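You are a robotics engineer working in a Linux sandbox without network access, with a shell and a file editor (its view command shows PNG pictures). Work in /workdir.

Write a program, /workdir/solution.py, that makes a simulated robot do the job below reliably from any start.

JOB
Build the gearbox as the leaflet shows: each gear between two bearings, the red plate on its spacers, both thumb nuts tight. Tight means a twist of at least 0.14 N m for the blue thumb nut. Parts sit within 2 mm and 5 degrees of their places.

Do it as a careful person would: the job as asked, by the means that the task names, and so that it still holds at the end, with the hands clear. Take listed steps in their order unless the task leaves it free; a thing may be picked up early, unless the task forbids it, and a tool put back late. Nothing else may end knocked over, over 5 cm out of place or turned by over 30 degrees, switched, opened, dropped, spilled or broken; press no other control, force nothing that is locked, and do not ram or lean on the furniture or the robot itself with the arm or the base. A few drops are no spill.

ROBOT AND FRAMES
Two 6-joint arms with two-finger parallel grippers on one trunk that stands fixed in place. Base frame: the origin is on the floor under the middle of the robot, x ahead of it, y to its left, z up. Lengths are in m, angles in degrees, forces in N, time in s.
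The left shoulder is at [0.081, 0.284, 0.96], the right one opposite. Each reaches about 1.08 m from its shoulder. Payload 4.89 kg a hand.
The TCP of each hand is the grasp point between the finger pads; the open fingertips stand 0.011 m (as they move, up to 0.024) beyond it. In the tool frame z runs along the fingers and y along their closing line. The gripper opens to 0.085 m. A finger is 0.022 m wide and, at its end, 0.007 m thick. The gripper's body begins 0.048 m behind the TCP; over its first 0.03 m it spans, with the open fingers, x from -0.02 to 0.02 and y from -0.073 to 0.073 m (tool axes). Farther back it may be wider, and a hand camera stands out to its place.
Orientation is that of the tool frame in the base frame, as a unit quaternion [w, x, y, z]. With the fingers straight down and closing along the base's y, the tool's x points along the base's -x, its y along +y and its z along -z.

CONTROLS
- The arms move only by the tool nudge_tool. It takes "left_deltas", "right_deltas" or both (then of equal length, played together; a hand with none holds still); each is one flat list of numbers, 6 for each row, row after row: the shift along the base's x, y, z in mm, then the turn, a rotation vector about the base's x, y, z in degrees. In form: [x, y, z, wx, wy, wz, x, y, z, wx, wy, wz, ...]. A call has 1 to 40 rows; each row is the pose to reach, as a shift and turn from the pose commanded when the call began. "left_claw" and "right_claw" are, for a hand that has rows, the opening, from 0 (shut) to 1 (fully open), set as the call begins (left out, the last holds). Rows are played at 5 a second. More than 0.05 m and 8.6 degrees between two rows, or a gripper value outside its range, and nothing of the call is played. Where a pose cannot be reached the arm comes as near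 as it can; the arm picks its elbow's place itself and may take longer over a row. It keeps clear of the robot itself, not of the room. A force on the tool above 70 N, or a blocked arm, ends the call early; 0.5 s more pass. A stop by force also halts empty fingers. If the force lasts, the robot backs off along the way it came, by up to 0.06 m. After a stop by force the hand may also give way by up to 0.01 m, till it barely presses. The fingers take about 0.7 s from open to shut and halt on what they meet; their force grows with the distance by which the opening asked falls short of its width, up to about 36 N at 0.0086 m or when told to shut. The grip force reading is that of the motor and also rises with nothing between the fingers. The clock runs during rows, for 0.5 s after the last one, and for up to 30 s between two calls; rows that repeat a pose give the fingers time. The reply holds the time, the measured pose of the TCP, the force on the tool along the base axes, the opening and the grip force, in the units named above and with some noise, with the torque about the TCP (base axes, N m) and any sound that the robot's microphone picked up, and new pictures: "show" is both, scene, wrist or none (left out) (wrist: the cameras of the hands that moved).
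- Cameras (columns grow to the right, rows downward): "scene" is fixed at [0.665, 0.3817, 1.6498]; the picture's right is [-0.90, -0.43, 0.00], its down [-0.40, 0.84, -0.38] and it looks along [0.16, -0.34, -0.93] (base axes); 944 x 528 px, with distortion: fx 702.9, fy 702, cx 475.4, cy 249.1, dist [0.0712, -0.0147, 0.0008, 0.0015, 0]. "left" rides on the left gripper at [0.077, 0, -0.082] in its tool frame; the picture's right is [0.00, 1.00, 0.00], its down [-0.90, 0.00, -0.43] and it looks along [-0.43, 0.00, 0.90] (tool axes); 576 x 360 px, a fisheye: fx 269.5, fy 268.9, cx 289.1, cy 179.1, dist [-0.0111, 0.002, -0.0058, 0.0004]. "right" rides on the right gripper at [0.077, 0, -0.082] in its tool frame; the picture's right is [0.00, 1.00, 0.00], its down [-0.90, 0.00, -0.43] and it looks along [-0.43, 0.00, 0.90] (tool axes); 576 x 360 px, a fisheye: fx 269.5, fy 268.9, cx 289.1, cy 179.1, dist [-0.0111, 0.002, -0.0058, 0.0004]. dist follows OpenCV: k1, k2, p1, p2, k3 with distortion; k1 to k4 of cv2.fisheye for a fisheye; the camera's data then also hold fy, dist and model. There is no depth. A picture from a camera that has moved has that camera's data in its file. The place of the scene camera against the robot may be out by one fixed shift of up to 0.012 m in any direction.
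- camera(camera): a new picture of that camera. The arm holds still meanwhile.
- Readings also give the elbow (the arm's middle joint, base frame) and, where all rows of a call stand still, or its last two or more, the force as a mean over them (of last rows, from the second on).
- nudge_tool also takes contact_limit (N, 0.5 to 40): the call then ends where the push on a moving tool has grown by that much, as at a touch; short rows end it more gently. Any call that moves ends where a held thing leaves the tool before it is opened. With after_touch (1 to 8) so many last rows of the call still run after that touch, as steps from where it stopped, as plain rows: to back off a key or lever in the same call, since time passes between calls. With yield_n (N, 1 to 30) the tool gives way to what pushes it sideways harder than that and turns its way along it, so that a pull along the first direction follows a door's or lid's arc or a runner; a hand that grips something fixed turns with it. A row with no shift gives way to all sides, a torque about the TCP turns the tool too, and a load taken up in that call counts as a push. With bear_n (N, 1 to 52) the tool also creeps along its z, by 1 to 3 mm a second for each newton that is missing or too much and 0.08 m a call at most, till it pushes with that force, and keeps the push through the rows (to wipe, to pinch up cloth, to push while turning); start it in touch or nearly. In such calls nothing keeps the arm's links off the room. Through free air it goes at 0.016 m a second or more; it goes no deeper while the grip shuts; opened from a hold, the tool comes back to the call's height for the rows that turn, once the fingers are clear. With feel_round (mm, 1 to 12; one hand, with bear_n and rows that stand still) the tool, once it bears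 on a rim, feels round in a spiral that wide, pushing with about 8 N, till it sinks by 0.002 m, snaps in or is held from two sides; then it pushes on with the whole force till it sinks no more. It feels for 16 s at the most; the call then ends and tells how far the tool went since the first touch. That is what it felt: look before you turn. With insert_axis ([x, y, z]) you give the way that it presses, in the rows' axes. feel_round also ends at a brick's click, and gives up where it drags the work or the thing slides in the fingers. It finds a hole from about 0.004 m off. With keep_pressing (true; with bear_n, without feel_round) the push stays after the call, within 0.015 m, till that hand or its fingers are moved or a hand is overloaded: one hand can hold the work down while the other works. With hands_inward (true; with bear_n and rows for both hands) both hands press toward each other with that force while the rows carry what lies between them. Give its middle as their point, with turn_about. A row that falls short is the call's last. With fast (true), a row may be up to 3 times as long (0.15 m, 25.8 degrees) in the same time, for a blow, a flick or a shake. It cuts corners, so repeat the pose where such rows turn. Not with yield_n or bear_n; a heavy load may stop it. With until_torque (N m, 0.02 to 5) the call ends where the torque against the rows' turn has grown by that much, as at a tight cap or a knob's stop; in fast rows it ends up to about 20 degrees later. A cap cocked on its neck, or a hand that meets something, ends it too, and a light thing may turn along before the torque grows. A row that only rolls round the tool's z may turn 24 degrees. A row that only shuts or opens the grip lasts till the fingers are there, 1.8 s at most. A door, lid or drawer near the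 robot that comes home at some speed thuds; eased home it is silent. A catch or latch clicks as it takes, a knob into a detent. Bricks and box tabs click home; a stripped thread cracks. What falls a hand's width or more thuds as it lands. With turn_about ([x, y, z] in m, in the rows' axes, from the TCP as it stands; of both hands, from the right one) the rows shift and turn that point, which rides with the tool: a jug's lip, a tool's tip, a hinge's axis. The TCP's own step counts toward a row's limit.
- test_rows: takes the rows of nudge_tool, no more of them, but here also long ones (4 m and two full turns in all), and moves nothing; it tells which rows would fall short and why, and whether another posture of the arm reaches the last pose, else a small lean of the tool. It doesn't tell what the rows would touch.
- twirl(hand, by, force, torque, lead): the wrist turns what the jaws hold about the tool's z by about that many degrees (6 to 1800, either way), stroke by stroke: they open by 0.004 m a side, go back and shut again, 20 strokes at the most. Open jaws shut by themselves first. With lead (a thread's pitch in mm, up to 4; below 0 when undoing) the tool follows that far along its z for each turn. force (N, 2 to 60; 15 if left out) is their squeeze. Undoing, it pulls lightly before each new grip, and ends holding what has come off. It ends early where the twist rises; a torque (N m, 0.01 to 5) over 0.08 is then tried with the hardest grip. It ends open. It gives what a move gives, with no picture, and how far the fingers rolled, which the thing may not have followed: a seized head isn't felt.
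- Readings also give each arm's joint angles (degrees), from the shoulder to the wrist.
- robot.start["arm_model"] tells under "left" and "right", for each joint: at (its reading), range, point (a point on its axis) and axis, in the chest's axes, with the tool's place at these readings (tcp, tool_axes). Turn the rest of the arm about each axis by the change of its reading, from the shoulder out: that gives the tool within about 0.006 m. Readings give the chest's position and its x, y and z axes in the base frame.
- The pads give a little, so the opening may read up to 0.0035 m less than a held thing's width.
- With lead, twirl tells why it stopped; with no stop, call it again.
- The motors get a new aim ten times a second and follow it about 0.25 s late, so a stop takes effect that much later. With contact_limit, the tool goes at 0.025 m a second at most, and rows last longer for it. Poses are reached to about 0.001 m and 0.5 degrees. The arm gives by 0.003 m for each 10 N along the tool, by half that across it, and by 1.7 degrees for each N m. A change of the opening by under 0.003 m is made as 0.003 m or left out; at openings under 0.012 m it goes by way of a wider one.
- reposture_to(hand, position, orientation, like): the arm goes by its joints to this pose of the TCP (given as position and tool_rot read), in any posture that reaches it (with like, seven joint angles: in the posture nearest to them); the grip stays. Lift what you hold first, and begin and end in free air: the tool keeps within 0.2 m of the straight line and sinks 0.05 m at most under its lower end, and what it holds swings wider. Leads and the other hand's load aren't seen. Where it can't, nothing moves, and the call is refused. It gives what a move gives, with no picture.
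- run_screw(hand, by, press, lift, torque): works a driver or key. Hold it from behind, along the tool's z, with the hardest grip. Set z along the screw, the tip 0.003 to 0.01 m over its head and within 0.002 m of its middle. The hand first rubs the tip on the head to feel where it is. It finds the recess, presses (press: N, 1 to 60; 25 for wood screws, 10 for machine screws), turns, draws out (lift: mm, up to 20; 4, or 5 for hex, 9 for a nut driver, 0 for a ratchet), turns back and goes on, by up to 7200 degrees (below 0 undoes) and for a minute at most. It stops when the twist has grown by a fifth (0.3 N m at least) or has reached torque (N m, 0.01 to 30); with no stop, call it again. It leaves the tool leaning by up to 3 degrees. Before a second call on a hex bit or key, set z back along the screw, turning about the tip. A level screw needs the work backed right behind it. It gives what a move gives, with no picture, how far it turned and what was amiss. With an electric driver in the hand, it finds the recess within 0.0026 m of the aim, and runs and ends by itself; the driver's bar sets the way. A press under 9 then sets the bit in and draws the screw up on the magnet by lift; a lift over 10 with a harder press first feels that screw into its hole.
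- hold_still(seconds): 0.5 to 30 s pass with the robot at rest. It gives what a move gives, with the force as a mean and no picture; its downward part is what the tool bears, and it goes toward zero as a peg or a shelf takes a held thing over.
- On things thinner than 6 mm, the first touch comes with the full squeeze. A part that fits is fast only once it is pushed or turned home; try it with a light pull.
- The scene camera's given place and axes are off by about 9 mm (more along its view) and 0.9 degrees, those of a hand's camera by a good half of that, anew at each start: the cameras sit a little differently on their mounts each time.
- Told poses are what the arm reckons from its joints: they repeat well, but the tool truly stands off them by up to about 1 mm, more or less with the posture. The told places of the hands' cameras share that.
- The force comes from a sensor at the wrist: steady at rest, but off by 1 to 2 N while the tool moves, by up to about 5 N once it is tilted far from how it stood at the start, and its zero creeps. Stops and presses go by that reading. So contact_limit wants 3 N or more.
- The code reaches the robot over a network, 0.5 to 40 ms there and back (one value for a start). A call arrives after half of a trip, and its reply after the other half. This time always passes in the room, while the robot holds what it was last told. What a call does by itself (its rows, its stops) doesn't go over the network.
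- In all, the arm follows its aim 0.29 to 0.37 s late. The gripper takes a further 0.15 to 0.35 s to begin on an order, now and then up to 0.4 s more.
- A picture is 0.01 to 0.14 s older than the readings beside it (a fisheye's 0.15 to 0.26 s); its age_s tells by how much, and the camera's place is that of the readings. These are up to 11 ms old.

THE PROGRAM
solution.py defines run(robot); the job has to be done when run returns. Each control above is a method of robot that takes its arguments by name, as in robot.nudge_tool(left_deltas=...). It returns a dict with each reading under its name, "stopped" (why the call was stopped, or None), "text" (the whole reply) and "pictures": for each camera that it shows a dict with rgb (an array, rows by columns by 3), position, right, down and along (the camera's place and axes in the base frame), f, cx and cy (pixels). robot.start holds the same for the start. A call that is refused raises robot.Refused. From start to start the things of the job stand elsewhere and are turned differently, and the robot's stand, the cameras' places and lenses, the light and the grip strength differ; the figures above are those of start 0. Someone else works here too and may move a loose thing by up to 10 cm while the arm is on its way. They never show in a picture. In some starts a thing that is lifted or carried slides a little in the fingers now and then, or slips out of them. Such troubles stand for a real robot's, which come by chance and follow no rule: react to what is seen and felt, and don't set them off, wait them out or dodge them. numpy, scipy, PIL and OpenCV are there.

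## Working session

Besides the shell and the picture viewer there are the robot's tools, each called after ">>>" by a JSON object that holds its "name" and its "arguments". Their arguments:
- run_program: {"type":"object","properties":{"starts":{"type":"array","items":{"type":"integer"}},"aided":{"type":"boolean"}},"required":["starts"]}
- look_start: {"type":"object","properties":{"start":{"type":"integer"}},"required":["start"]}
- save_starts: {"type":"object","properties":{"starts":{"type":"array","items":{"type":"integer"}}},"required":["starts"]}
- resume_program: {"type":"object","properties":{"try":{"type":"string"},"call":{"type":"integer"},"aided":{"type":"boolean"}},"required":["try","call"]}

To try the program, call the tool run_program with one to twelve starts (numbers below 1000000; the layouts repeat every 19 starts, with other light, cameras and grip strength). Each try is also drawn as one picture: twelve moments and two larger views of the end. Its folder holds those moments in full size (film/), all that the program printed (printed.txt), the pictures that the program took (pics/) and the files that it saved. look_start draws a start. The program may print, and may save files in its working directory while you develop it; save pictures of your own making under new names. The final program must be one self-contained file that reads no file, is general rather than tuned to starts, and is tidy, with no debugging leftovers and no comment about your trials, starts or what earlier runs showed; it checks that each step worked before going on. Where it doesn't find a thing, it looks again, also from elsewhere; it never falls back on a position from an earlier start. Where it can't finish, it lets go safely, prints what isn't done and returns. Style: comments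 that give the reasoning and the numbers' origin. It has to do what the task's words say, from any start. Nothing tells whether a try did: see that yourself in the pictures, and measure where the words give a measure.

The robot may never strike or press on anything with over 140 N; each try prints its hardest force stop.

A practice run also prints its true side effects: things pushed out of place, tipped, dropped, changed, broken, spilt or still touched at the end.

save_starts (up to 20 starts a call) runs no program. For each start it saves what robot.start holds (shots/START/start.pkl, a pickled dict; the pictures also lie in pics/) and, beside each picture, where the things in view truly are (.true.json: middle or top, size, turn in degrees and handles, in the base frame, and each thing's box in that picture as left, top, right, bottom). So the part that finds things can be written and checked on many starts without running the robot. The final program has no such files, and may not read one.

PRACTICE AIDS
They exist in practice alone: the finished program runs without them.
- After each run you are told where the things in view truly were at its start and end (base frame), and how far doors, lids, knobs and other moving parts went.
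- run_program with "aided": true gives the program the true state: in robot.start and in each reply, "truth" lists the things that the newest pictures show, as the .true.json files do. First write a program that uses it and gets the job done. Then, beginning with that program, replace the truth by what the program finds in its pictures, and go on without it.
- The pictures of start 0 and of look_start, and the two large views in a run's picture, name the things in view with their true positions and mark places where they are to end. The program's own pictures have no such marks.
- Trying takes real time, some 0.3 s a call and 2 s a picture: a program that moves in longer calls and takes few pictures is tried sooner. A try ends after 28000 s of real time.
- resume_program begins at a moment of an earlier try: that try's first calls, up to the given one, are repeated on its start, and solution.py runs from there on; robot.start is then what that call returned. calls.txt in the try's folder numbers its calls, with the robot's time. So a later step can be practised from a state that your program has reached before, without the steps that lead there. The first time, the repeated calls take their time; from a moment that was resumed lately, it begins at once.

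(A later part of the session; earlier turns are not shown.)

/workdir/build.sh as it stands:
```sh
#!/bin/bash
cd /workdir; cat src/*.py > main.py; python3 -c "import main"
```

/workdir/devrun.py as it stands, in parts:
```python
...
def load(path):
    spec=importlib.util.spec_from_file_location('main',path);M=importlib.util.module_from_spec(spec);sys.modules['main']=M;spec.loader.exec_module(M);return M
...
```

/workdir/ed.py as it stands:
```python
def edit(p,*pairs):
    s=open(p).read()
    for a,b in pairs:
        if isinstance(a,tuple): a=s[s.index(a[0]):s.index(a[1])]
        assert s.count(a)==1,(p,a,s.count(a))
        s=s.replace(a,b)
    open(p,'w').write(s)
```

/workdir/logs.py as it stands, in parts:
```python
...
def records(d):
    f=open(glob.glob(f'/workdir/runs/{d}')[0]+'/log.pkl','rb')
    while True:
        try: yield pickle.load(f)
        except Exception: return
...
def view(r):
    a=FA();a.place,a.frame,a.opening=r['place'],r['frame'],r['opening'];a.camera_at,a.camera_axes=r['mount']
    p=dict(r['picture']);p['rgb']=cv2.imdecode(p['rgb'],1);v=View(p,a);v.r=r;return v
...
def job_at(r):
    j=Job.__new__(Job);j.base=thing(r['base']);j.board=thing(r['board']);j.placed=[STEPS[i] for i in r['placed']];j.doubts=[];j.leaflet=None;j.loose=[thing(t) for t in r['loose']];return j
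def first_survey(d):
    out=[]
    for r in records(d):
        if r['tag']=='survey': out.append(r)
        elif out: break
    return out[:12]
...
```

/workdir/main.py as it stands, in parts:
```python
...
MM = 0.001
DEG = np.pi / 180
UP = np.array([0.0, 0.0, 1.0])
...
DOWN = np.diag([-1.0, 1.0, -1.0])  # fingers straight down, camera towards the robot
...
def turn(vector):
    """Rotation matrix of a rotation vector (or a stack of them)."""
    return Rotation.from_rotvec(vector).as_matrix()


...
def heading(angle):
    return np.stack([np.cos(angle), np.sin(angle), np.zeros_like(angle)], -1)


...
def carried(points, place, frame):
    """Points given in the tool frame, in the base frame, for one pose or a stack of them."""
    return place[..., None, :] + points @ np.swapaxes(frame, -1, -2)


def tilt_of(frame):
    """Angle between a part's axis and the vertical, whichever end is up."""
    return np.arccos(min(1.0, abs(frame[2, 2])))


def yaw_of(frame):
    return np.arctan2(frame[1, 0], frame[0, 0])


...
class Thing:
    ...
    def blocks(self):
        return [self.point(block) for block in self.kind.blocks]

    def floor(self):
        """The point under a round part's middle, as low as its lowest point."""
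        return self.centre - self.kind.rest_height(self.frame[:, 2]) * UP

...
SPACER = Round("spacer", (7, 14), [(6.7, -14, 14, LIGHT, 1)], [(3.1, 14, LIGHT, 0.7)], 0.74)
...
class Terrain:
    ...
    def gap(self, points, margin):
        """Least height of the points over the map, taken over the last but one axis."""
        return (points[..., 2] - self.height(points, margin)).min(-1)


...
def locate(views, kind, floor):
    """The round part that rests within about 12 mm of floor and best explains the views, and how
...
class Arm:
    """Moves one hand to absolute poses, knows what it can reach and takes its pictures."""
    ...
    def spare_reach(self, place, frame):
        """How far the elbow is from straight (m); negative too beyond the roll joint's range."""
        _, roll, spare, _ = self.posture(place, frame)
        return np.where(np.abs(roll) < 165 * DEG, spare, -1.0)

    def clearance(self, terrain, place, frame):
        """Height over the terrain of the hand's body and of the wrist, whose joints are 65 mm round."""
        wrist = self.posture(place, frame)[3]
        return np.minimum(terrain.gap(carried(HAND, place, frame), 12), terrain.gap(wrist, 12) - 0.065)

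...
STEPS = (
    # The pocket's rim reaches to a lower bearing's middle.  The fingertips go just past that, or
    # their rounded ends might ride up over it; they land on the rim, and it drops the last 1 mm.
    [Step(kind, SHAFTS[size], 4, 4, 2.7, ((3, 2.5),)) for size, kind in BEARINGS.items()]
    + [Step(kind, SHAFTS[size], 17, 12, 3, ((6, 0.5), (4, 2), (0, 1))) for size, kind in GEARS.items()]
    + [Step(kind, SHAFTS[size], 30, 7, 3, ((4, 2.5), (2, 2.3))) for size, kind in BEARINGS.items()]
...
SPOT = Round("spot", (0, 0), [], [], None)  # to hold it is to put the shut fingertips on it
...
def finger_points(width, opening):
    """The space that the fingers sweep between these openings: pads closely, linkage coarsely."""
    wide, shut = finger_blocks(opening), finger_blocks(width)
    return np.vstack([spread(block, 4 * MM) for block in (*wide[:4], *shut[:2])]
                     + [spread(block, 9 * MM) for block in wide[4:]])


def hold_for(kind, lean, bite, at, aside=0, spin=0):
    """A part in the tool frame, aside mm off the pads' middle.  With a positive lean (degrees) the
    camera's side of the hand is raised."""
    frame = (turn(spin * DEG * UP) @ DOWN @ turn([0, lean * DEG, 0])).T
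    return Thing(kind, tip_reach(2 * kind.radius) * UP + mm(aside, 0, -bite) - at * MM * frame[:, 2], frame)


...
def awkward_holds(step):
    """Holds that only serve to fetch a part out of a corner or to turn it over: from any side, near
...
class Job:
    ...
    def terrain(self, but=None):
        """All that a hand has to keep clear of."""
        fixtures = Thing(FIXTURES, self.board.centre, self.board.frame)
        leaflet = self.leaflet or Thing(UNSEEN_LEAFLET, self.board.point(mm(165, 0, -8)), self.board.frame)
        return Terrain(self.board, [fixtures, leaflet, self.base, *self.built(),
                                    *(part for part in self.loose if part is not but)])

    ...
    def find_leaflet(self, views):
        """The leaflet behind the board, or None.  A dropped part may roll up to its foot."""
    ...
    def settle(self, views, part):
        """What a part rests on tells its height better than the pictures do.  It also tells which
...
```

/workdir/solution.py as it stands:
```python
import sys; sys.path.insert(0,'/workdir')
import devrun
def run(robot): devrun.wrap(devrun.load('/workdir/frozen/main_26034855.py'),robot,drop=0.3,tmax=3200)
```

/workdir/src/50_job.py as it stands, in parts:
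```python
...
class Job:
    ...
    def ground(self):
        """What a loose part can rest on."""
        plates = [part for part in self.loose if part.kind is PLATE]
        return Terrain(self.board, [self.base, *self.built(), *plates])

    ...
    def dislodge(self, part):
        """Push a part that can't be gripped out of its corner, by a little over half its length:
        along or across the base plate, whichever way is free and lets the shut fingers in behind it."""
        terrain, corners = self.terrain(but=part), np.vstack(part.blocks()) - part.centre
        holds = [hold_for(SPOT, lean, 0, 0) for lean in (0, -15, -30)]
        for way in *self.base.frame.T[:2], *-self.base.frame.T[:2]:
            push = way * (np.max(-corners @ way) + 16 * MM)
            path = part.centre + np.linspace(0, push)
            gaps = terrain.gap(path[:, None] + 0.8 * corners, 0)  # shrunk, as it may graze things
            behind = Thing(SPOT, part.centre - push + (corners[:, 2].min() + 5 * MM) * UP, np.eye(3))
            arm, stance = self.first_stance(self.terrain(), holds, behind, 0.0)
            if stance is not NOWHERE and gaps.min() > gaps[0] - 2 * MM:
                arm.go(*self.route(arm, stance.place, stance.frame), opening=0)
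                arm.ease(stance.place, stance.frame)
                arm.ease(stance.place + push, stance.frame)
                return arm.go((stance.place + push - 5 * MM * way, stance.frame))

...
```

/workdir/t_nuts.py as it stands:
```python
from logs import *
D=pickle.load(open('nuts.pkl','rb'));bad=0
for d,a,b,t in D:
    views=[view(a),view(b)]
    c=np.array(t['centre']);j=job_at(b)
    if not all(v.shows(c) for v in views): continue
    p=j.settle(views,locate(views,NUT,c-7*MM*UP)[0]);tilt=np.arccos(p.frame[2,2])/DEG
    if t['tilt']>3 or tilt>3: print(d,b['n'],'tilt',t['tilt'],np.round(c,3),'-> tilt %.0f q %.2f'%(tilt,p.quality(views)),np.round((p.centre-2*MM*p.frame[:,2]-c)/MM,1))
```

View /workdir/v/pics.png

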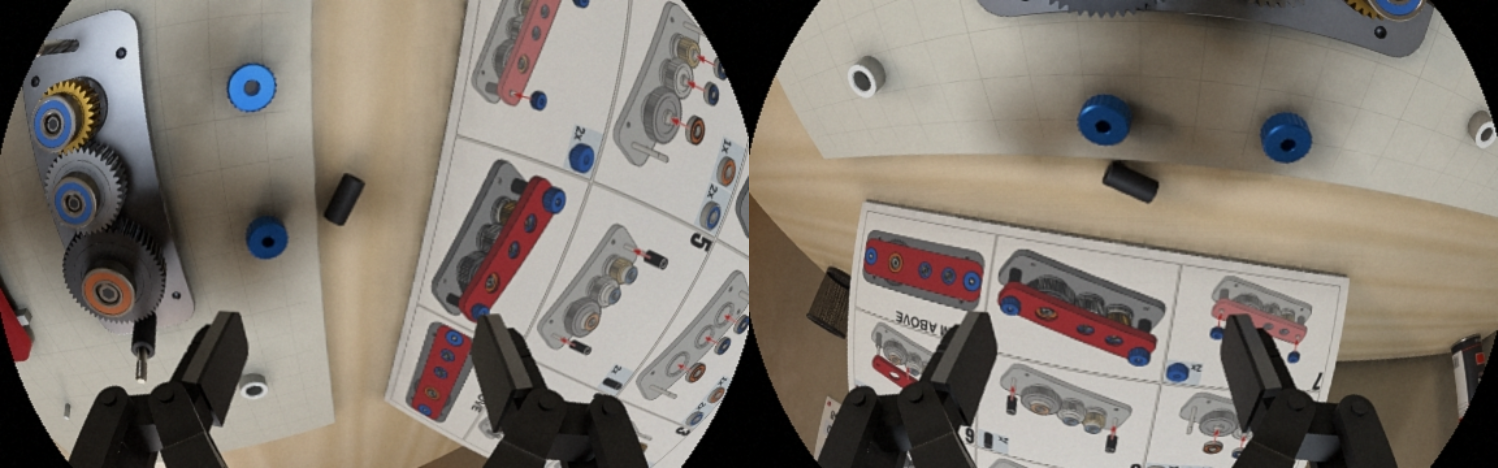

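```bash
cd /workdir; export OMP_NUM_THREADS=1 OPENBLAS_NUM_THREADS=1; cat dropset.py | head -30; cat > t_tmp.py <<'EOF'
from logs import *
import time
R=[r for r in records('037_start2') if 198<r['n']<=214]
r=R[-1];j=job_at(r)
class Rb: start=pickle.load(open('shots/1/start.pkl','rb'))
j.arms=[Arm(Rb,'left'),Arm(Rb,'right')]
j.leaflet=j.find_leaflet([view(x) for x in first_survey('037_start2')]);print(j.leaflet and (j.leaflet.centre,yaw_of(j.leaflet.frame)/DEG))
views=[view(x) for x in R[-2:]]
part=j.loose[-1];seen=j.settle(views,locate(views,SPACER,part.floor())[0]);j.loose[-1]=seen
print(seen.centre,seen.frame[:,2])
T=j.terrain(but=seen);step=[s for s in STEPS if s.kind is SPACER][0]
for cost,hold in awkward_holds(step):
    if abs(hold.frame[1,2])<.9: continue
    for arm in j.arms:
        thing=seen;axis=thing.frame[:,2];level=np.arctan2(axis[1],axis[0])
        frames=(turn(np.arccos(np.clip(axis[2], -1, 1)) * heading(level + np.pi / 2))@ turn(np.outer(level + np.arange(0, 360, 10) * DEG, UP)))
        frames=np.vstack([frames,frames@DOWN]);tools=frames@hold.frame.T;places=thing.centre-tools@hold.centre
        lift=T.floor-np.vstack(thing.blocks())[:,2].min()
        spare=np.minimum(arm.spare_reach(places,tools),arm.spare_reach(places+lift*UP,tools))
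        for i in np.flatnonzero((spare>4*MM)&(tools[:,2,2]<-.25)):
            pts=carried(finger_points(.028,.031),places[i],tools[i])
            print(arm.name,np.round(hold.centre/MM,1),'tilt %.0f x-up %.1f spare %.0f clear %.0f room'%(tilt_of(tools[i])/DEG,tools[i][2,0],spare[i]/MM,arm.clearance(T,places[i],tools[i])/MM),[round(T.gap(pts,m)/MM,1) for m in (7,4,2,0)])
EOF
python t_tmp.py | head -80
```

```text
from logs import *
import sys,time
class R: pass
rob=R();rob.start=pickle.load(open('/workdir/shots/1/start.pkl','rb'))
def kind_by(t): return PLATE if 'top plate' in t['name'] else kind_of(M,t['name'])
def tc(t):
    k=kind_by(t);return np.array(t['centre'])+(mm(0,0,2)*np.cos(t['tilt']*DEG) if k is NUT else mm(0,0,4.5) if k is PLATE else 0)
def cases(pats):
    for f in sorted(sum((glob.glob('/workdir/drops/'+p+'.pkl') for p in pats),[])):
        D=pickle.load(open(f,'rb'));j=job_at(D['survey'][-1]);j.arms=[Arm(rob,'right'),Arm(rob,'left')]
        for t in D['new']:
            k=kind_by(t);others=[]
            for u in D['truth']:
                ku=kind_by(u)
                if ku and u is not t and not(u['name']==t['name'] and u['centre']==t['centre']):
                    th=Thing(ku,tc(u),turn(UP*(u['yaw']+90)*DEG))
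                    if not any(b.kind is ku and np.linalg.norm(b.centre-th.centre)<.004 for b in j.built()) and not any(th.is_like(o) for o in others): others.append(th)
            yield f.split('/')[-1][:-4],D,j,t,k,others
def short(k): return ''.join(w[0] for w in k.name.split())
(array([ 1.07202117, -0.01216907,  0.74009858]), np.float64(-6.017515098425075))
[1.00733983 0.01918846 0.7470986 ] [4.96242281e-01 8.68184081e-01 1.11022302e-16]
left [ 0.   0.  18.2] tilt 70 x-up -0.9 spare 47 clear -112 room [np.float64(-21.2), np.float64(-21.2), np.float64(-21.2), np.float64(-21.2)]
left [ 0.   0.  18.2] tilt 60 x-up -0.9 spare 56 clear -91 room [np.float64(-14.5), np.float64(-14.5), np.float64(-14.5), np.float64(-14.5)]
left [ 0.   0.  18.2] tilt 50 x-up -0.8 spare 53 clear -65 room [np.float64(-13.0), np.float64(-11.0), np.float64(-9.1), np.float64(-8.3)]
left [ 0.   0.  18.2] tilt 40 x-up -0.6 spare 39 clear -41 room [np.float64(-12.3), np.float64(-12.3), np.float64(-10.0), np.float64(-7.7)]
left [ 0.   0.  18.2] tilt 30 x-up -0.5 spare 14 clear -17 room [np.float64(-11.3), np.float64(-11.3), np.float64(-11.3), np.float64(-8.4)]
left [ 5.   0.  18.2] tilt 70 x-up -0.9 spare 46 clear -108 room [np.float64(-16.5), np.float64(-16.5), np.float64(-16.5), np.float64(-16.5)]
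left [ 5.   0.  18.2] tilt 60 x-up -0.9 spare 55 clear -84 room [np.float64(-10.2), np.float64(-10.2), np.float64(-10.2), np.float64(-10.2)]
left [ 5.   0.  18.2] tilt 50 x-up -0.8 spare 51 clear -62 room [np.float64(-9.0), np.float64(-5.3), np.float64(-4.5), np.float64(-4.5)]
left [ 5.   0.  18.2] tilt 40 x-up -0.6 spare 35 clear -38 room [np.float64(-9.1), np.float64(-6.6), np.float64(-3.5), np.float64(-3.5)]
left [ 5.   0.  18.2] tilt 30 x-up -0.5 spare 9 clear -15 room [np.float64(-8.8), np.float64(-6.2), np.float64(-3.3), np.float64(-2.5)]
left [-5.   0.  18.2] tilt 70 x-up -0.9 spare 47 clear -117 room [np.float64(-25.9), np.float64(-25.9), np.float64(-25.9), np.float64(-25.9)]
left [-5.   0.  18.2] tilt 60 x-up -0.9 spare 58 clear -95 room [np.float64(-20.2), np.float64(-18.8), np.float64(-18.8), np.float64(-18.8)]
left [-5.   0.  18.2] tilt 50 x-up -0.8 spare 56 clear -69 room [np.float64(-16.8), np.float64(-16.8), np.float64(-16.6), np.float64(-14.7)]
left [-5.   0.  18.2] tilt 40 x-up -0.6 spare 42 clear -45 room [np.float64(-15.5), np.float64(-15.5), np.float64(-15.5), np.float64(-15.5)]
left [-5.   0.  18.2] tilt 30 x-up -0.5 spare 18 clear -20 room [np.float64(-13.8), np.float64(-13.8), np.float64(-13.8), np.float64(-13.8)]
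left [ 8.5  0.  18.2] tilt 70 x-up -0.9 spare 46 clear -104 room [np.float64(-13.3), np.float64(-13.3), np.float64(-13.3), np.float64(-13.3)]
left [ 8.5  0.  18.2] tilt 60 x-up -0.9 spare 53 clear -81 room [np.float64(-7.2), np.float64(-7.2), np.float64(-7.2), np.float64(-7.2)]
left [ 8.5  0.  18.2] tilt 50 x-up -0.8 spare 49 clear -59 room [np.float64(-4.4), np.float64(-1.8), np.float64(-1.8), np.float64(-1.3)]
left [ 8.5  0.  18.2] tilt 40 x-up -0.6 spare 33 clear -36 room [np.float64(-4.3), np.float64(-1.3), np.float64(-1.3), np.float64(1.2)]
left [ 8.5  0.  18.2] tilt 30 x-up -0.5 spare 6 clear -13 room [np.float64(-4.4), np.float64(-0.7), np.float64(-0.7), np.float64(1.0)]
left [-8.5  0.  18.2] tilt 70 x-up -0.9 spare 47 clear -120 room [np.float64(-29.2), np.float64(-29.2), np.float64(-29.2), np.float64(-29.2)]
left [-8.5  0.  18.2] tilt 60 x-up -0.9 spare 59 clear -98 room [np.float64(-25.1), np.float64(-23.2), np.float64(-21.9), np.float64(-21.9)]
left [-8.5  0.  18.2] tilt 50 x-up -0.8 spare 58 clear -72 room [np.float64(-21.3), np.float64(-19.5), np.float64(-19.5), np.float64(-19.3)]
left [-8.5  0.  18.2] tilt 40 x-up -0.6 spare 45 clear -52 room [np.float64(-20.2), np.float64(-17.7), np.float64(-17.7), np.float64(-17.7)]
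left [-8.5  0.  18.2] tilt 30 x-up -0.5 spare 21 clear -22 room [np.float64(-16.5), np.float64(-15.5), np.float64(-15.5), np.float64(-15.5)]
left [ 0.   0.  20.2] tilt 70 x-up -0.9 spare 49 clear -112 room [np.float64(-20.6), np.float64(-20.6), np.float64(-20.6), np.float64(-20.6)]
left [ 0.   0.  20.2] tilt 60 x-up -0.9 spare 58 clear -90 room [np.float64(-14.8), np.float64(-13.5), np.float64(-13.5), np.float64(-13.5)]
left [ 0.   0.  20.2] tilt 50 x-up -0.8 spare 55 clear -64 room [np.float64(-11.7), np.float64(-11.7), np.float64(-9.7), np.float64(-7.8)]
left [ 0.   0.  20.2] tilt 40 x-up -0.6 spare 40 clear -40 room [np.float64(-10.8), np.float64(-10.8), np.float64(-10.6), np.float64(-8.3)]
left [ 0.   0.  20.2] tilt 30 x-up -0.5 spare 15 clear -16 room [np.float64(-9.5), np.float64(-9.5), np.float64(-9.5), np.float64(-9.3)]
left [ 5.   0.  20.2] tilt 70 x-up -0.9 spare 48 clear -107 room [np.float64(-15.9), np.float64(-15.9), np.float64(-15.9), np.float64(-15.9)]
left [ 5.   0.  20.2] tilt 60 x-up -0.9 spare 56 clear -83 room [np.float64(-9.2), np.float64(-9.2), np.float64(-9.2), np.float64(-9.2)]
left [ 5.   0.  20.2] tilt 50 x-up -0.8 spare 52 clear -60 room [np.float64(-7.8), np.float64(-5.8), np.float64(-3.8), np.float64(-3.2)]
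left [ 5.   0.  20.2] tilt 40 x-up -0.6 spare 37 clear -37 room [np.float64(-7.5), np.float64(-5.2), np.float64(-2.7), np.float64(-2.0)]
left [ 5.   0.  20.2] tilt 30 x-up -0.5 spare 10 clear -13 room [np.float64(-7.0), np.float64(-6.8), np.float64(-1.8), np.float64(-0.7)]
left [-5.   0.  20.2] tilt 70 x-up -0.9 spare 49 clear -116 room [np.float64(-27.8), np.float64(-25.3), np.float64(-25.3), np.float64(-25.3)]
left [-5.   0.  20.2] tilt 60 x-up -0.9 spare 59 clear -94 room [np.float64(-21.1), np.float64(-19.2), np.float64(-17.8), np.float64(-17.8)]
left [-5.   0.  20.2] tilt 50 x-up -0.8 spare 58 clear -68 room [np.float64(-17.3), np.float64(-15.5), np.float64(-15.5), np.float64(-15.3)]
left [-5.   0.  20.2] tilt 40 x-up -0.6 spare 44 clear -43 room [np.float64(-14.0), np.float64(-14.0), np.float64(-14.0), np.float64(-14.0)]
left [-5.   0.  20.2] tilt 30 x-up -0.5 spare 19 clear -18 room [np.float64(-12.0), np.float64(-12.0), np.float64(-12.0), np.float64(-12.0)]
left [ 8.5  0.  20.2] tilt 70 x-up -0.9 spare 48 clear -104 room [np.float64(-12.6), np.float64(-12.6), np.float64(-12.6), np.float64(-12.6)]
left [ 8.5  0.  20.2] tilt 60 x-up -0.9 spare 55 clear -80 room [np.float64(-6.2), np.float64(-6.2), np.float64(-6.2), np.float64(-6.2)]
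left [ 8.5  0.  20.2] tilt 50 x-up -0.8 spare 51 clear -58 room [np.float64(-3.2), np.float64(-1.1), np.float64(-0.5), np.float64(-0.5)]
left [ 8.5  0.  20.2] tilt 40 x-up -0.6 spare 34 clear -34 room [np.float64(-5.1), np.float64(-0.5), np.float64(0.3), np.float64(0.3)]
left [ 8.5  0.  20.2] tilt 30 x-up -0.5 spare 7 clear -11 room [np.float64(-5.1), np.float64(0.1), np.float64(1.0), np.float64(1.0)]
left [-8.5  0.  20.2] tilt 70 x-up -0.9 spare 49 clear -120 room [np.float64(-31.1), np.float64(-28.5), np.float64(-28.5), np.float64(-28.5)]
left [-8.5  0.  20.2] tilt 60 x-up -0.9 spare 60 clear -97 room [np.float64(-24.1), np.float64(-22.2), np.float64(-22.2), np.float64(-20.9)]
left [-8.5  0.  20.2] tilt 50 x-up -0.8 spare 59 clear -77 room [np.float64(-22.5), np.float64(-20.0), np.float64(-18.2), np.float64(-18.2)]
left [-8.5  0.  20.2] tilt 40 x-up -0.6 spare 46 clear -50 room [np.float64(-18.7), np.float64(-16.2), np.float64(-16.2), np.float64(-16.2)]
left [-8.5  0.  20.2] tilt 30 x-up -0.5 spare 22 clear -20 room [np.float64(-14.7), np.float64(-13.8), np.float64(-13.8), np.float64(-13.8)]
```

```bash
cd /workdir; export OMP_NUM_THREADS=1 OPENBLAS_NUM_THREADS=1; grep -n "def settle" src/50_job.py
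python - <<'EOF'
from ed import edit
edit('src/50_job.py',
('''        along or across the base plate, whichever way is free and lets the shut fingers in behind it."""
''','''        along or across the base plate, whichever way is free and lets the shut fingers in behind it,
        and rather towards the nearer shoulder."""
'''),
('''        holds = [hold_for(SPOT, lean, 0, 0) for lean in (0, -15, -30)]
        for way in *self.base.frame.T[:2], *-self.base.frame.T[:2]:
''','''        # Leaning fingers stay back a little, so that their lower corner clears the ground.
        holds = [hold_for(SPOT, lean, -abs(lean) / 7, 0) for lean in (0, -15, 15, -30, 30, 45)]
        away = min((part.centre - arm.shoulder for arm in self.arms), key=np.linalg.norm)
        for way in sorted([*self.base.frame.T[:2], *-self.base.frame.T[:2]], key=away.dot):
'''))
EOF
./build.sh; cat mkdev.sh; python - <<'EOF'
import pickle
s=pickle.load(open('/workdir/shots/1/start.pkl','rb'));print(s['arm_model']['left']['range'])
EOF
sed -n 15,24p runs/037_start16/calls.txt | cut -c1-260; awk '$1<=30' runs/037_start16/events.txt | cut -c1-260
```

```text
202:    def settle(self, views, part):
#!/bin/bash
# usage: mkdev.sh "wrap options"
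cd /workdir; ./build.sh || exit 1; mkdir -p frozen; f=frozen/main_$(date +%d%H%M%S).py; cp main.py $f
cat > solution.py <<EOF
import sys; sys.path.insert(0,'/workdir')
import devrun
def run(robot): devrun.wrap(devrun.load('/workdir/$f'),robot,$1)
EOF
[[-170.0, 170.0], [-95.0, 112.0], [0.0, 0.0], [2.0, 164.0], [-66.0, 273.0], [-170.0, 170.0], [-175.0, 175.0]]
15 46.9 s nudge_tool
16 52.7 s nudge_tool
17 53.7 s nudge_tool
18 56.9 s nudge_tool
19 60.4 s nudge_tool
20 61.1 s nudge_tool
21 63.2 s nudge_tool
22 64.2 s nudge_tool
23 66.3 s nudge_tool
24 70.5 s nudge_tool
10 30  feel 0.0 lat [-0.5  0.3] [0.6, 0.0, 0.0] NO TOUCH
11 31 cal right [825.28  -0.07 756.  ] yaw -0.10 [ 79.7  -0.7 -94.2]
20 61   call left ['stopped in row 1 (left hand): the force on the tool passed its limit at 70 N (the readings are from after the stop); the commanded pose is now the measured one'] [0.7975 0.0456 0.7795] 
20 61 PRINT trouble: the left arm was stopped: stopped in row 1 (left hand): the force on the tool passed its limit at 70 N (the readings are from after the stop); the commanded pose is now the measured one
30 88  feel 0.4 lat [-0.4  0.2] [0.5, -0.1, 0.4] NO TOUCH
```

```bash
cd /workdir; grep -rl "passed its limit" runs/*/events.txt | while read f; do echo $f $(grep -c "call.*passed its limit" $f) $(grep "call.*passed its limit" $f | awk '{print $1}' | head -5); done; ls runs | wc -l; tail -5 runs/037_start16/printed.txt; ./mkdev.sh "resume=('037_start2',198),until=11,tmax=1500"
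```

```text
runs/013_start18/events.txt 1 17
runs/013_start4/events.txt 1 17
runs/037_start16/events.txt 1 20
146
[545] trouble: the left arm was stopped: stopped in row 7 (left hand): the held thing left the tool; the commanded pose is now the measured one
[588] trouble: the thumb nut slid in the fingers
[591] trouble: the left arm was stopped: stopped in row 13 (left hand): the held thing left the tool; the commanded pose is now the measured one
[695] the gearbox is built
real 4089 s, sim 2237 s
```

>>> {"name": "resume_program", "arguments": {"try": "037_start2", "call": 198, "aided": true}}

```text
start 2: the program ran to its end; ended at 906 s after 121 calls; force stops 0; side effects: none; picture: runs/038_start2/film.png
truly, at the start (base frame, m): small sealed bearing middle [0.82, 0.259, 0.752], turned 2.0 degrees; small sealed bearing middle [0.84, 0.21, 0.752], turned -90.0 degrees; small gear middle [0.925, 0.275, 0.767], turned -90.0 degrees; small sealed bearing middle [0.781, 0.27, 0.752], turned 22.0 degrees; small sealed bearing middle [0.765, 0.21, 0.752], turned -90.0 degrees; medium gear middle [0.931, 0.192, 0.764], turned 156.0 degrees; large sealed bearing middle [0.832, -0.122, 0.752], turned -157.0 degrees; large sealed bearing middle [0.84, -0.175, 0.752], turned -90.0 degrees; large gear middle [0.925, -0.12, 0.767], turned -90.0 degrees; gearbox top plate middle [0.755, 0.05, 0.76], turned -90.0 degrees; spacer sleeve middle [1.002, -0.014, 0.754], turned -11.0 degrees; spacer sleeve middle [0.883, -0.182, 0.762], turned 43.0 degrees; blue thumb nut middle [0.958, 0.09, 0.755], turned -90.0 degrees; blue thumb nut middle [0.958, 0.01, 0.755], turned -90.0 degrees
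truly, at the end (base frame, m): small sealed bearing middle [0.876, 0.096, 0.786], turned -180.0 degrees; small gear middle [0.876, 0.096, 0.773], turned 179.0 degrees; small sealed bearing middle [0.876, 0.063, 0.786], turned 180.0 degrees; medium gear middle [0.877, 0.063, 0.773], turned 115.0 degrees; large sealed bearing middle [0.875, 0.018, 0.786], turned -20.0 degrees; large gear middle [0.876, 0.018, 0.773], turned -20.0 degrees; gearbox top plate middle [0.755, 0.05, 0.76], turned -90.0 degrees; spacer sleeve middle [0.877, 0.127, 0.77], turned -20.0 degrees; spacer sleeve middle [0.875, -0.026, 0.77], turned 121.0 degrees; blue thumb nut middle [0.958, 0.09, 0.755], turned -90.0 degrees; blue thumb nut middle [0.958, 0.01, 0.755], turned -90.0 degrees; gearbox base plate middle [0.876, 0.05, 0.777], turned -91.0 degrees; gearbox kit board middle [0.84, 0.05, 0.751], turned -90.0 degrees; gearbox leaflet middle [1.164, -0.022, 0.873], turned -96.0 degrees
[21] trouble: the right hand did not get there: it met something
[77] trouble: the spacer did not go in
real 408 s, sim 906 s
```

```bash
cd /workdir; cut -c1-200 runs/038_start2/events.txt
```

```text
13 569 survey rp [754  50 764] 0; tn [958  90 757] 0; tn [958  11 757] 0; s [1006   20  748] 90
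16 604 inspect left spacer [1007.    19.2  747.1] tilt 90.0 moved [ 1.4 -0.8 -0.8] err [-0.   0.2  1.1] tilt 90
21 628 PRINT trouble: the right hand did not get there: it met something
36 662 survey rp [754  50 765] 0; tn [958  10 757] 0; tn [958  90 757] 0; s [1008   27  747] 90
38 683 inspect left spacer [1009.    27.   747.1] tilt 90.0 moved [ 0.6 -0.3 -0. ] err [-0.   0.   1.1] tilt 90
42 696 pick left grip 43 lean 0 cost 7.3 False gap 0.0285
45 720  feel 0.6 lat [-0.2  0.7] [0.1, 0.6, -1.3] 
49 729 inspect left spacer [737.9 191.4 755.1] tilt 90.0 moved [-1.4  0.5 -0. ] err [-0.1  0.4  1.1] tilt 90
53 739 pick left grip 42 lean 55 cost 12.4 True gap 0.0128
55 747  held [0.3 0.  0.2] -0.0 q 0.78/0.75 err [0.  1.  0.6] tilt 180
55 747  base [1.39 1.09] [875.93  51.15] yaw -1.01 
57 751  feel 49.0 lat [-1.2 -0.1] [0.1, 3.0, 1.7] 
59 754  feel 50.2 lat [1.2 0. ] [0.6, 3.0, 1.6] 
61 757  feel 49.2 lat [-0.9 -0.3] [0.5, 2.6, 2.4] 
63 760  feel 50.1 lat [0.8 1.1] [0.1, 3.5, 2.2] 
65 764  feel 50.0 lat [-0.4 -0.2] [0.2, 3.2, 2.5] 
67 767  feel 49.9 lat [0.2 0.1] [-0.2, 3.2, 2.0] 
69 770  feel 50.3 lat [-0.1 -0.1] [0.6, 2.7, 2.8] 
71 773  feel 48.7 lat [-0.3 -0.1] [0.1, 3.5, 1.6] 
73 776  feel 49.9 lat [-0.1  0. ] [0.0, 3.1, 2.1] 
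75 780  feel 48.6 lat [-0.5 -0.9] [-1.1, 2.4, 1.2] 
77 783  feel 50.2 lat [1.1 0.8] [0.0, 3.1, 2.4] 
77 783 PRINT trouble: the spacer did not go in
82 805  feel 0.4 lat [ 0.2 -0.3] [0.3, 2.6, -1.5] 
85 811  base [-0.55 -0.68] [875.38  50.46] yaw -0.43 
90 821 home spacer 76 14 False err [137.  -63.5   8.1] tilt 180
103 848 survey rp [755  50 764] 0; tn [957  90 757] 0; tn [958  11 757] 0; s [739 191 762] 0
106 868 inspect left spacer [739.2 190.3 762.1] tilt 0.0 moved [ 0.2 -0.3  0. ] err [0.2 0.3 0.1] tilt 180
110 877 pick left grip 42 lean 0 cost 3.2 True gap 0.0131
111 881  held [-0.3  0.  -0.2] 1.3 q 0.63/0.57 err [-0.2 -0.  -0.1] tilt 180
111 881  base [-0.27  0.25] [875.11  50.72] yaw -0.73 
114 895  feel -0.3 lat [-0.2 -0.4] [0.0, 0.0, 1.6] 
121 906 home spacer 76 14 True err [-0.9 -0.3  0.1] tilt 180
```

```bash
cd /workdir; ./mkdev.sh "resume=('037_start21',397),tmax=2300"
```

```text
(no output)
```

>>> {"name": "resume_program", "arguments": {"try": "037_start21", "call": 397, "aided": true}}

```text
start 21: the program ran to its end; ended at 1905 s after 151 calls; force stops 0; side effects: none; picture: runs/039_start21/film.png
truly, at the start (base frame, m): small sealed bearing middle [0.82, 0.259, 0.752], turned 2.0 degrees; small sealed bearing middle [0.84, 0.21, 0.752], turned -90.0 degrees; small gear middle [0.925, 0.275, 0.767], turned -90.0 degrees; small sealed bearing middle [0.781, 0.27, 0.752], turned 22.0 degrees; small sealed bearing middle [0.765, 0.21, 0.752], turned -90.0 degrees; medium gear middle [0.931, 0.192, 0.764], turned 156.0 degrees; large sealed bearing middle [0.832, -0.122, 0.752], turned -157.0 degrees; large sealed bearing middle [0.84, -0.175, 0.752], turned -90.0 degrees; large gear middle [0.925, -0.12,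 0.767], turned -90.0 degrees; gearbox top plate middle [0.755, 0.05, 0.76], turned -90.0 degrees; spacer sleeve middle [1.002, -0.014, 0.754], turned -11.0 degrees; spacer sleeve middle [0.883, -0.182, 0.762], turned 43.0 degrees; blue thumb nut middle [0.958, 0.09, 0.755], turned -90.0 degrees; blue thumb nut middle [0.958, 0.01, 0.755], turned -90.0 degrees
truly, at the end (base frame, m): small sealed bearing middle [0.877, 0.095, 0.786], turned -48.0 degrees; small sealed bearing middle [0.877, 0.063, 0.786], turned -167.0 degrees; small gear middle [0.877, 0.095, 0.773], turned 134.0 degrees; medium gear middle [0.877, 0.063, 0.773], turned 126.0 degrees; large sealed bearing middle [0.877, 0.017, 0.786], turned -22.0 degrees; large gear middle [0.877, 0.017, 0.773], turned -20.0 degrees; gearbox top plate middle [0.877, 0.049, 0.789], turned -90.0 degrees; spacer sleeve middle [0.876, 0.126, 0.77], turned -68.0 degrees; spacer sleeve middle [0.876, -0.026, 0.77], turned 122.0 degrees; blue thumb nut middle [0.876, 0.126, 0.8], turned -88.0 degrees; blue thumb nut middle [0.877, -0.026, 0.8], turned -176.0 degrees
[20] trouble: the thumb nut could not be gripped as it lay
[42] trouble: the thumb nut could not be gripped as it lay
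[151] the gearbox is built
real 1768 s, sim 1905 s
```

```bash
cd /workdir; cut -c1-200 runs/039_start21/events.txt | head -60
```

```text
13 1138 survey tn [927 104 752] 0
16 1163 inspect left thumb nut [927.4 104.5 752.4] tilt 0.0 moved [0.5 0.2 0.3] err [ 0.4 -0.5 -2.6] tilt 180
20 1187 PRINT trouble: the thumb nut could not be gripped as it lay
35 1220 survey tn [927 128 752] 0
38 1248 inspect left thumb nut [926.8 128.2 752.4] tilt 0.0 moved [ 0.2 -0.3  0.4] err [-0.2 -0.8 -2.6] tilt 180
42 1273 PRINT trouble: the thumb nut could not be gripped as it lay
57 1304 survey tn [926 152 755] 0
60 1318 inspect left thumb nut [926.8 151.6 752.4] tilt 0.0 moved [ 0.3 -0.7 -2.4] err [ 0.8 -0.4 -2.6] tilt 180
64 1336 pick left grip 32 lean -60 cost 6.9 False gap 0.0213
67 1359  feel 3.5 lat [-0.5  0.3] [1.9, 1.0, 1.9] 
71 1370 inspect left thumb nut [739.3  51.  758.4] tilt 90.0 moved [-1.  -1.5 -0. ] err [ 2.3 -1.  -0.6] tilt 90
75 1378 pick left grip 32 lean 75 cost 10.3 True gap 0.0215
77 1390  held [0. 0. 0.] 1.6 q 0.74/0.72 err [ 0.6 -0.6  1.2] tilt 2
77 1390  base [0.03 0.15] [876.31  49.08] yaw 0.21 
79 1396  feel 0.0 lat [0.3 0.5] [0.1, 1.1, -0.1] 
83 1406  base [ 1.13 -0.49] [877.44  48.59] yaw 0.68 
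86 1412  feel 0.4 lat [-0.2 -0.1] [0.5, 0.0, 0.5] NO TOUCH
91 1444   call right ['fingers rolled: 340.0', 'strokes: 3'] [ 0.8764 -0.0274  0.8257] [0.03, 0.11, 0.0]
93 1474   call right ['fingers rolled: 340.0', 'strokes: 3'] [ 0.8754 -0.0277  0.8245] [-0.08, 0.03, 0.0]
95 1503   call right ['fingers rolled: 340.0', 'strokes: 3'] [ 0.8766 -0.0276  0.8239] [-0.01, 0.09, 0.01]
97 1533   call right ['fingers rolled: 340.0', 'strokes: 3'] [ 0.8747 -0.0272  0.8221] [-0.09, 0.09, 0.01]
99 1562   call right ['fingers rolled: 340.0', 'strokes: 3'] [ 0.8766 -0.0279  0.8215] [0.03, 0.08, 0.02]
101 1591   call right ['fingers rolled: 340.0', 'strokes: 3'] [ 0.8756 -0.0278  0.8209] [0.03, 0.05, 0.02]
103 1617   call right ['fingers rolled: 134.0', 'strokes: 3', 'stopped: the twist at the wrist rose to the torque asked for'] [ 0.8767 -0.0281  0.821 ] [0.02, -0.01, 0.01]
105 1621  base [-0.3  -1.83] [877.14  46.76] yaw 0.47 
110 1629  feel -5.5 lat [ 0.1 -0.1] [1.0, -0.1, -0.1] NO TOUCH
115 1647   call right ['fingers rolled: 20.0', 'strokes: 2', 'stopped: the twist at the wrist rose to the torque asked for'] [ 0.8772 -0.0276  0.8212] [-0.01, 0.08, 0.02]
118 1655  base [0.1  0.39] [877.24  47.15] yaw -0.06 
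120 1660  feel 0.5 lat [-0.   0.2] [0.7, 0.6, 0.8] 
125 1695   call left ['fingers rolled: 344.0', 'strokes: 4'] [0.8756 0.1236 0.8268] [-0.17, 0.15, -0.01]
127 1725   call left ['fingers rolled: 344.0', 'strokes: 4'] [0.8759 0.1236 0.8261] [-0.15, 0.1, -0.01]
129 1755   call left ['fingers rolled: 344.0', 'strokes: 4'] [0.8755 0.1254 0.8256] [-0.18, 0.07, 0.0]
131 1784   call left ['fingers rolled: 344.0', 'strokes: 4'] [0.8756 0.1256 0.8259] [-0.16, 0.16, 0.0]
133 1814   call left ['fingers rolled: 344.0', 'strokes: 4'] [0.8754 0.126  0.8244] [-0.23, 0.14, -0.01]
135 1845   call left ['fingers rolled: 344.0', 'strokes: 4'] [0.8755 0.1259 0.8244] [-0.13, 0.03, -0.01]
137 1871   call left ['fingers rolled: 112.0', 'strokes: 4', 'stopped: the twist at the wrist rose to the torque asked for'] [0.8762 0.125  0.8234] [-0.16, 0.09, -0.01]
139 1875  base [-0.57  1.17] [876.67  48.31] yaw 0.42 
144 1883  feel -5.7 lat [ 0.3 -0.2] [0.2, 2.0, 0.6] NO TOUCH
149 1901   call left ['fingers rolled: 20.0', 'strokes: 2', 'stopped: the twist at the wrist rose to the torque asked for'] [0.8755 0.1243 0.8214] [-0.13, 0.04, -0.02]
151 1905 PRINT the gearbox is built
```

```bash
cd /workdir; ./build.sh && cp main.py solution.py && cp main.py good/v2.py; awk 'length>115' solution.py; grep -n -i -E "\bstart [0-9]|trial|earlier run|debug|truth|open\(|pickle" solution.py; python -c "import solution"
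```

```text
(no output)
```

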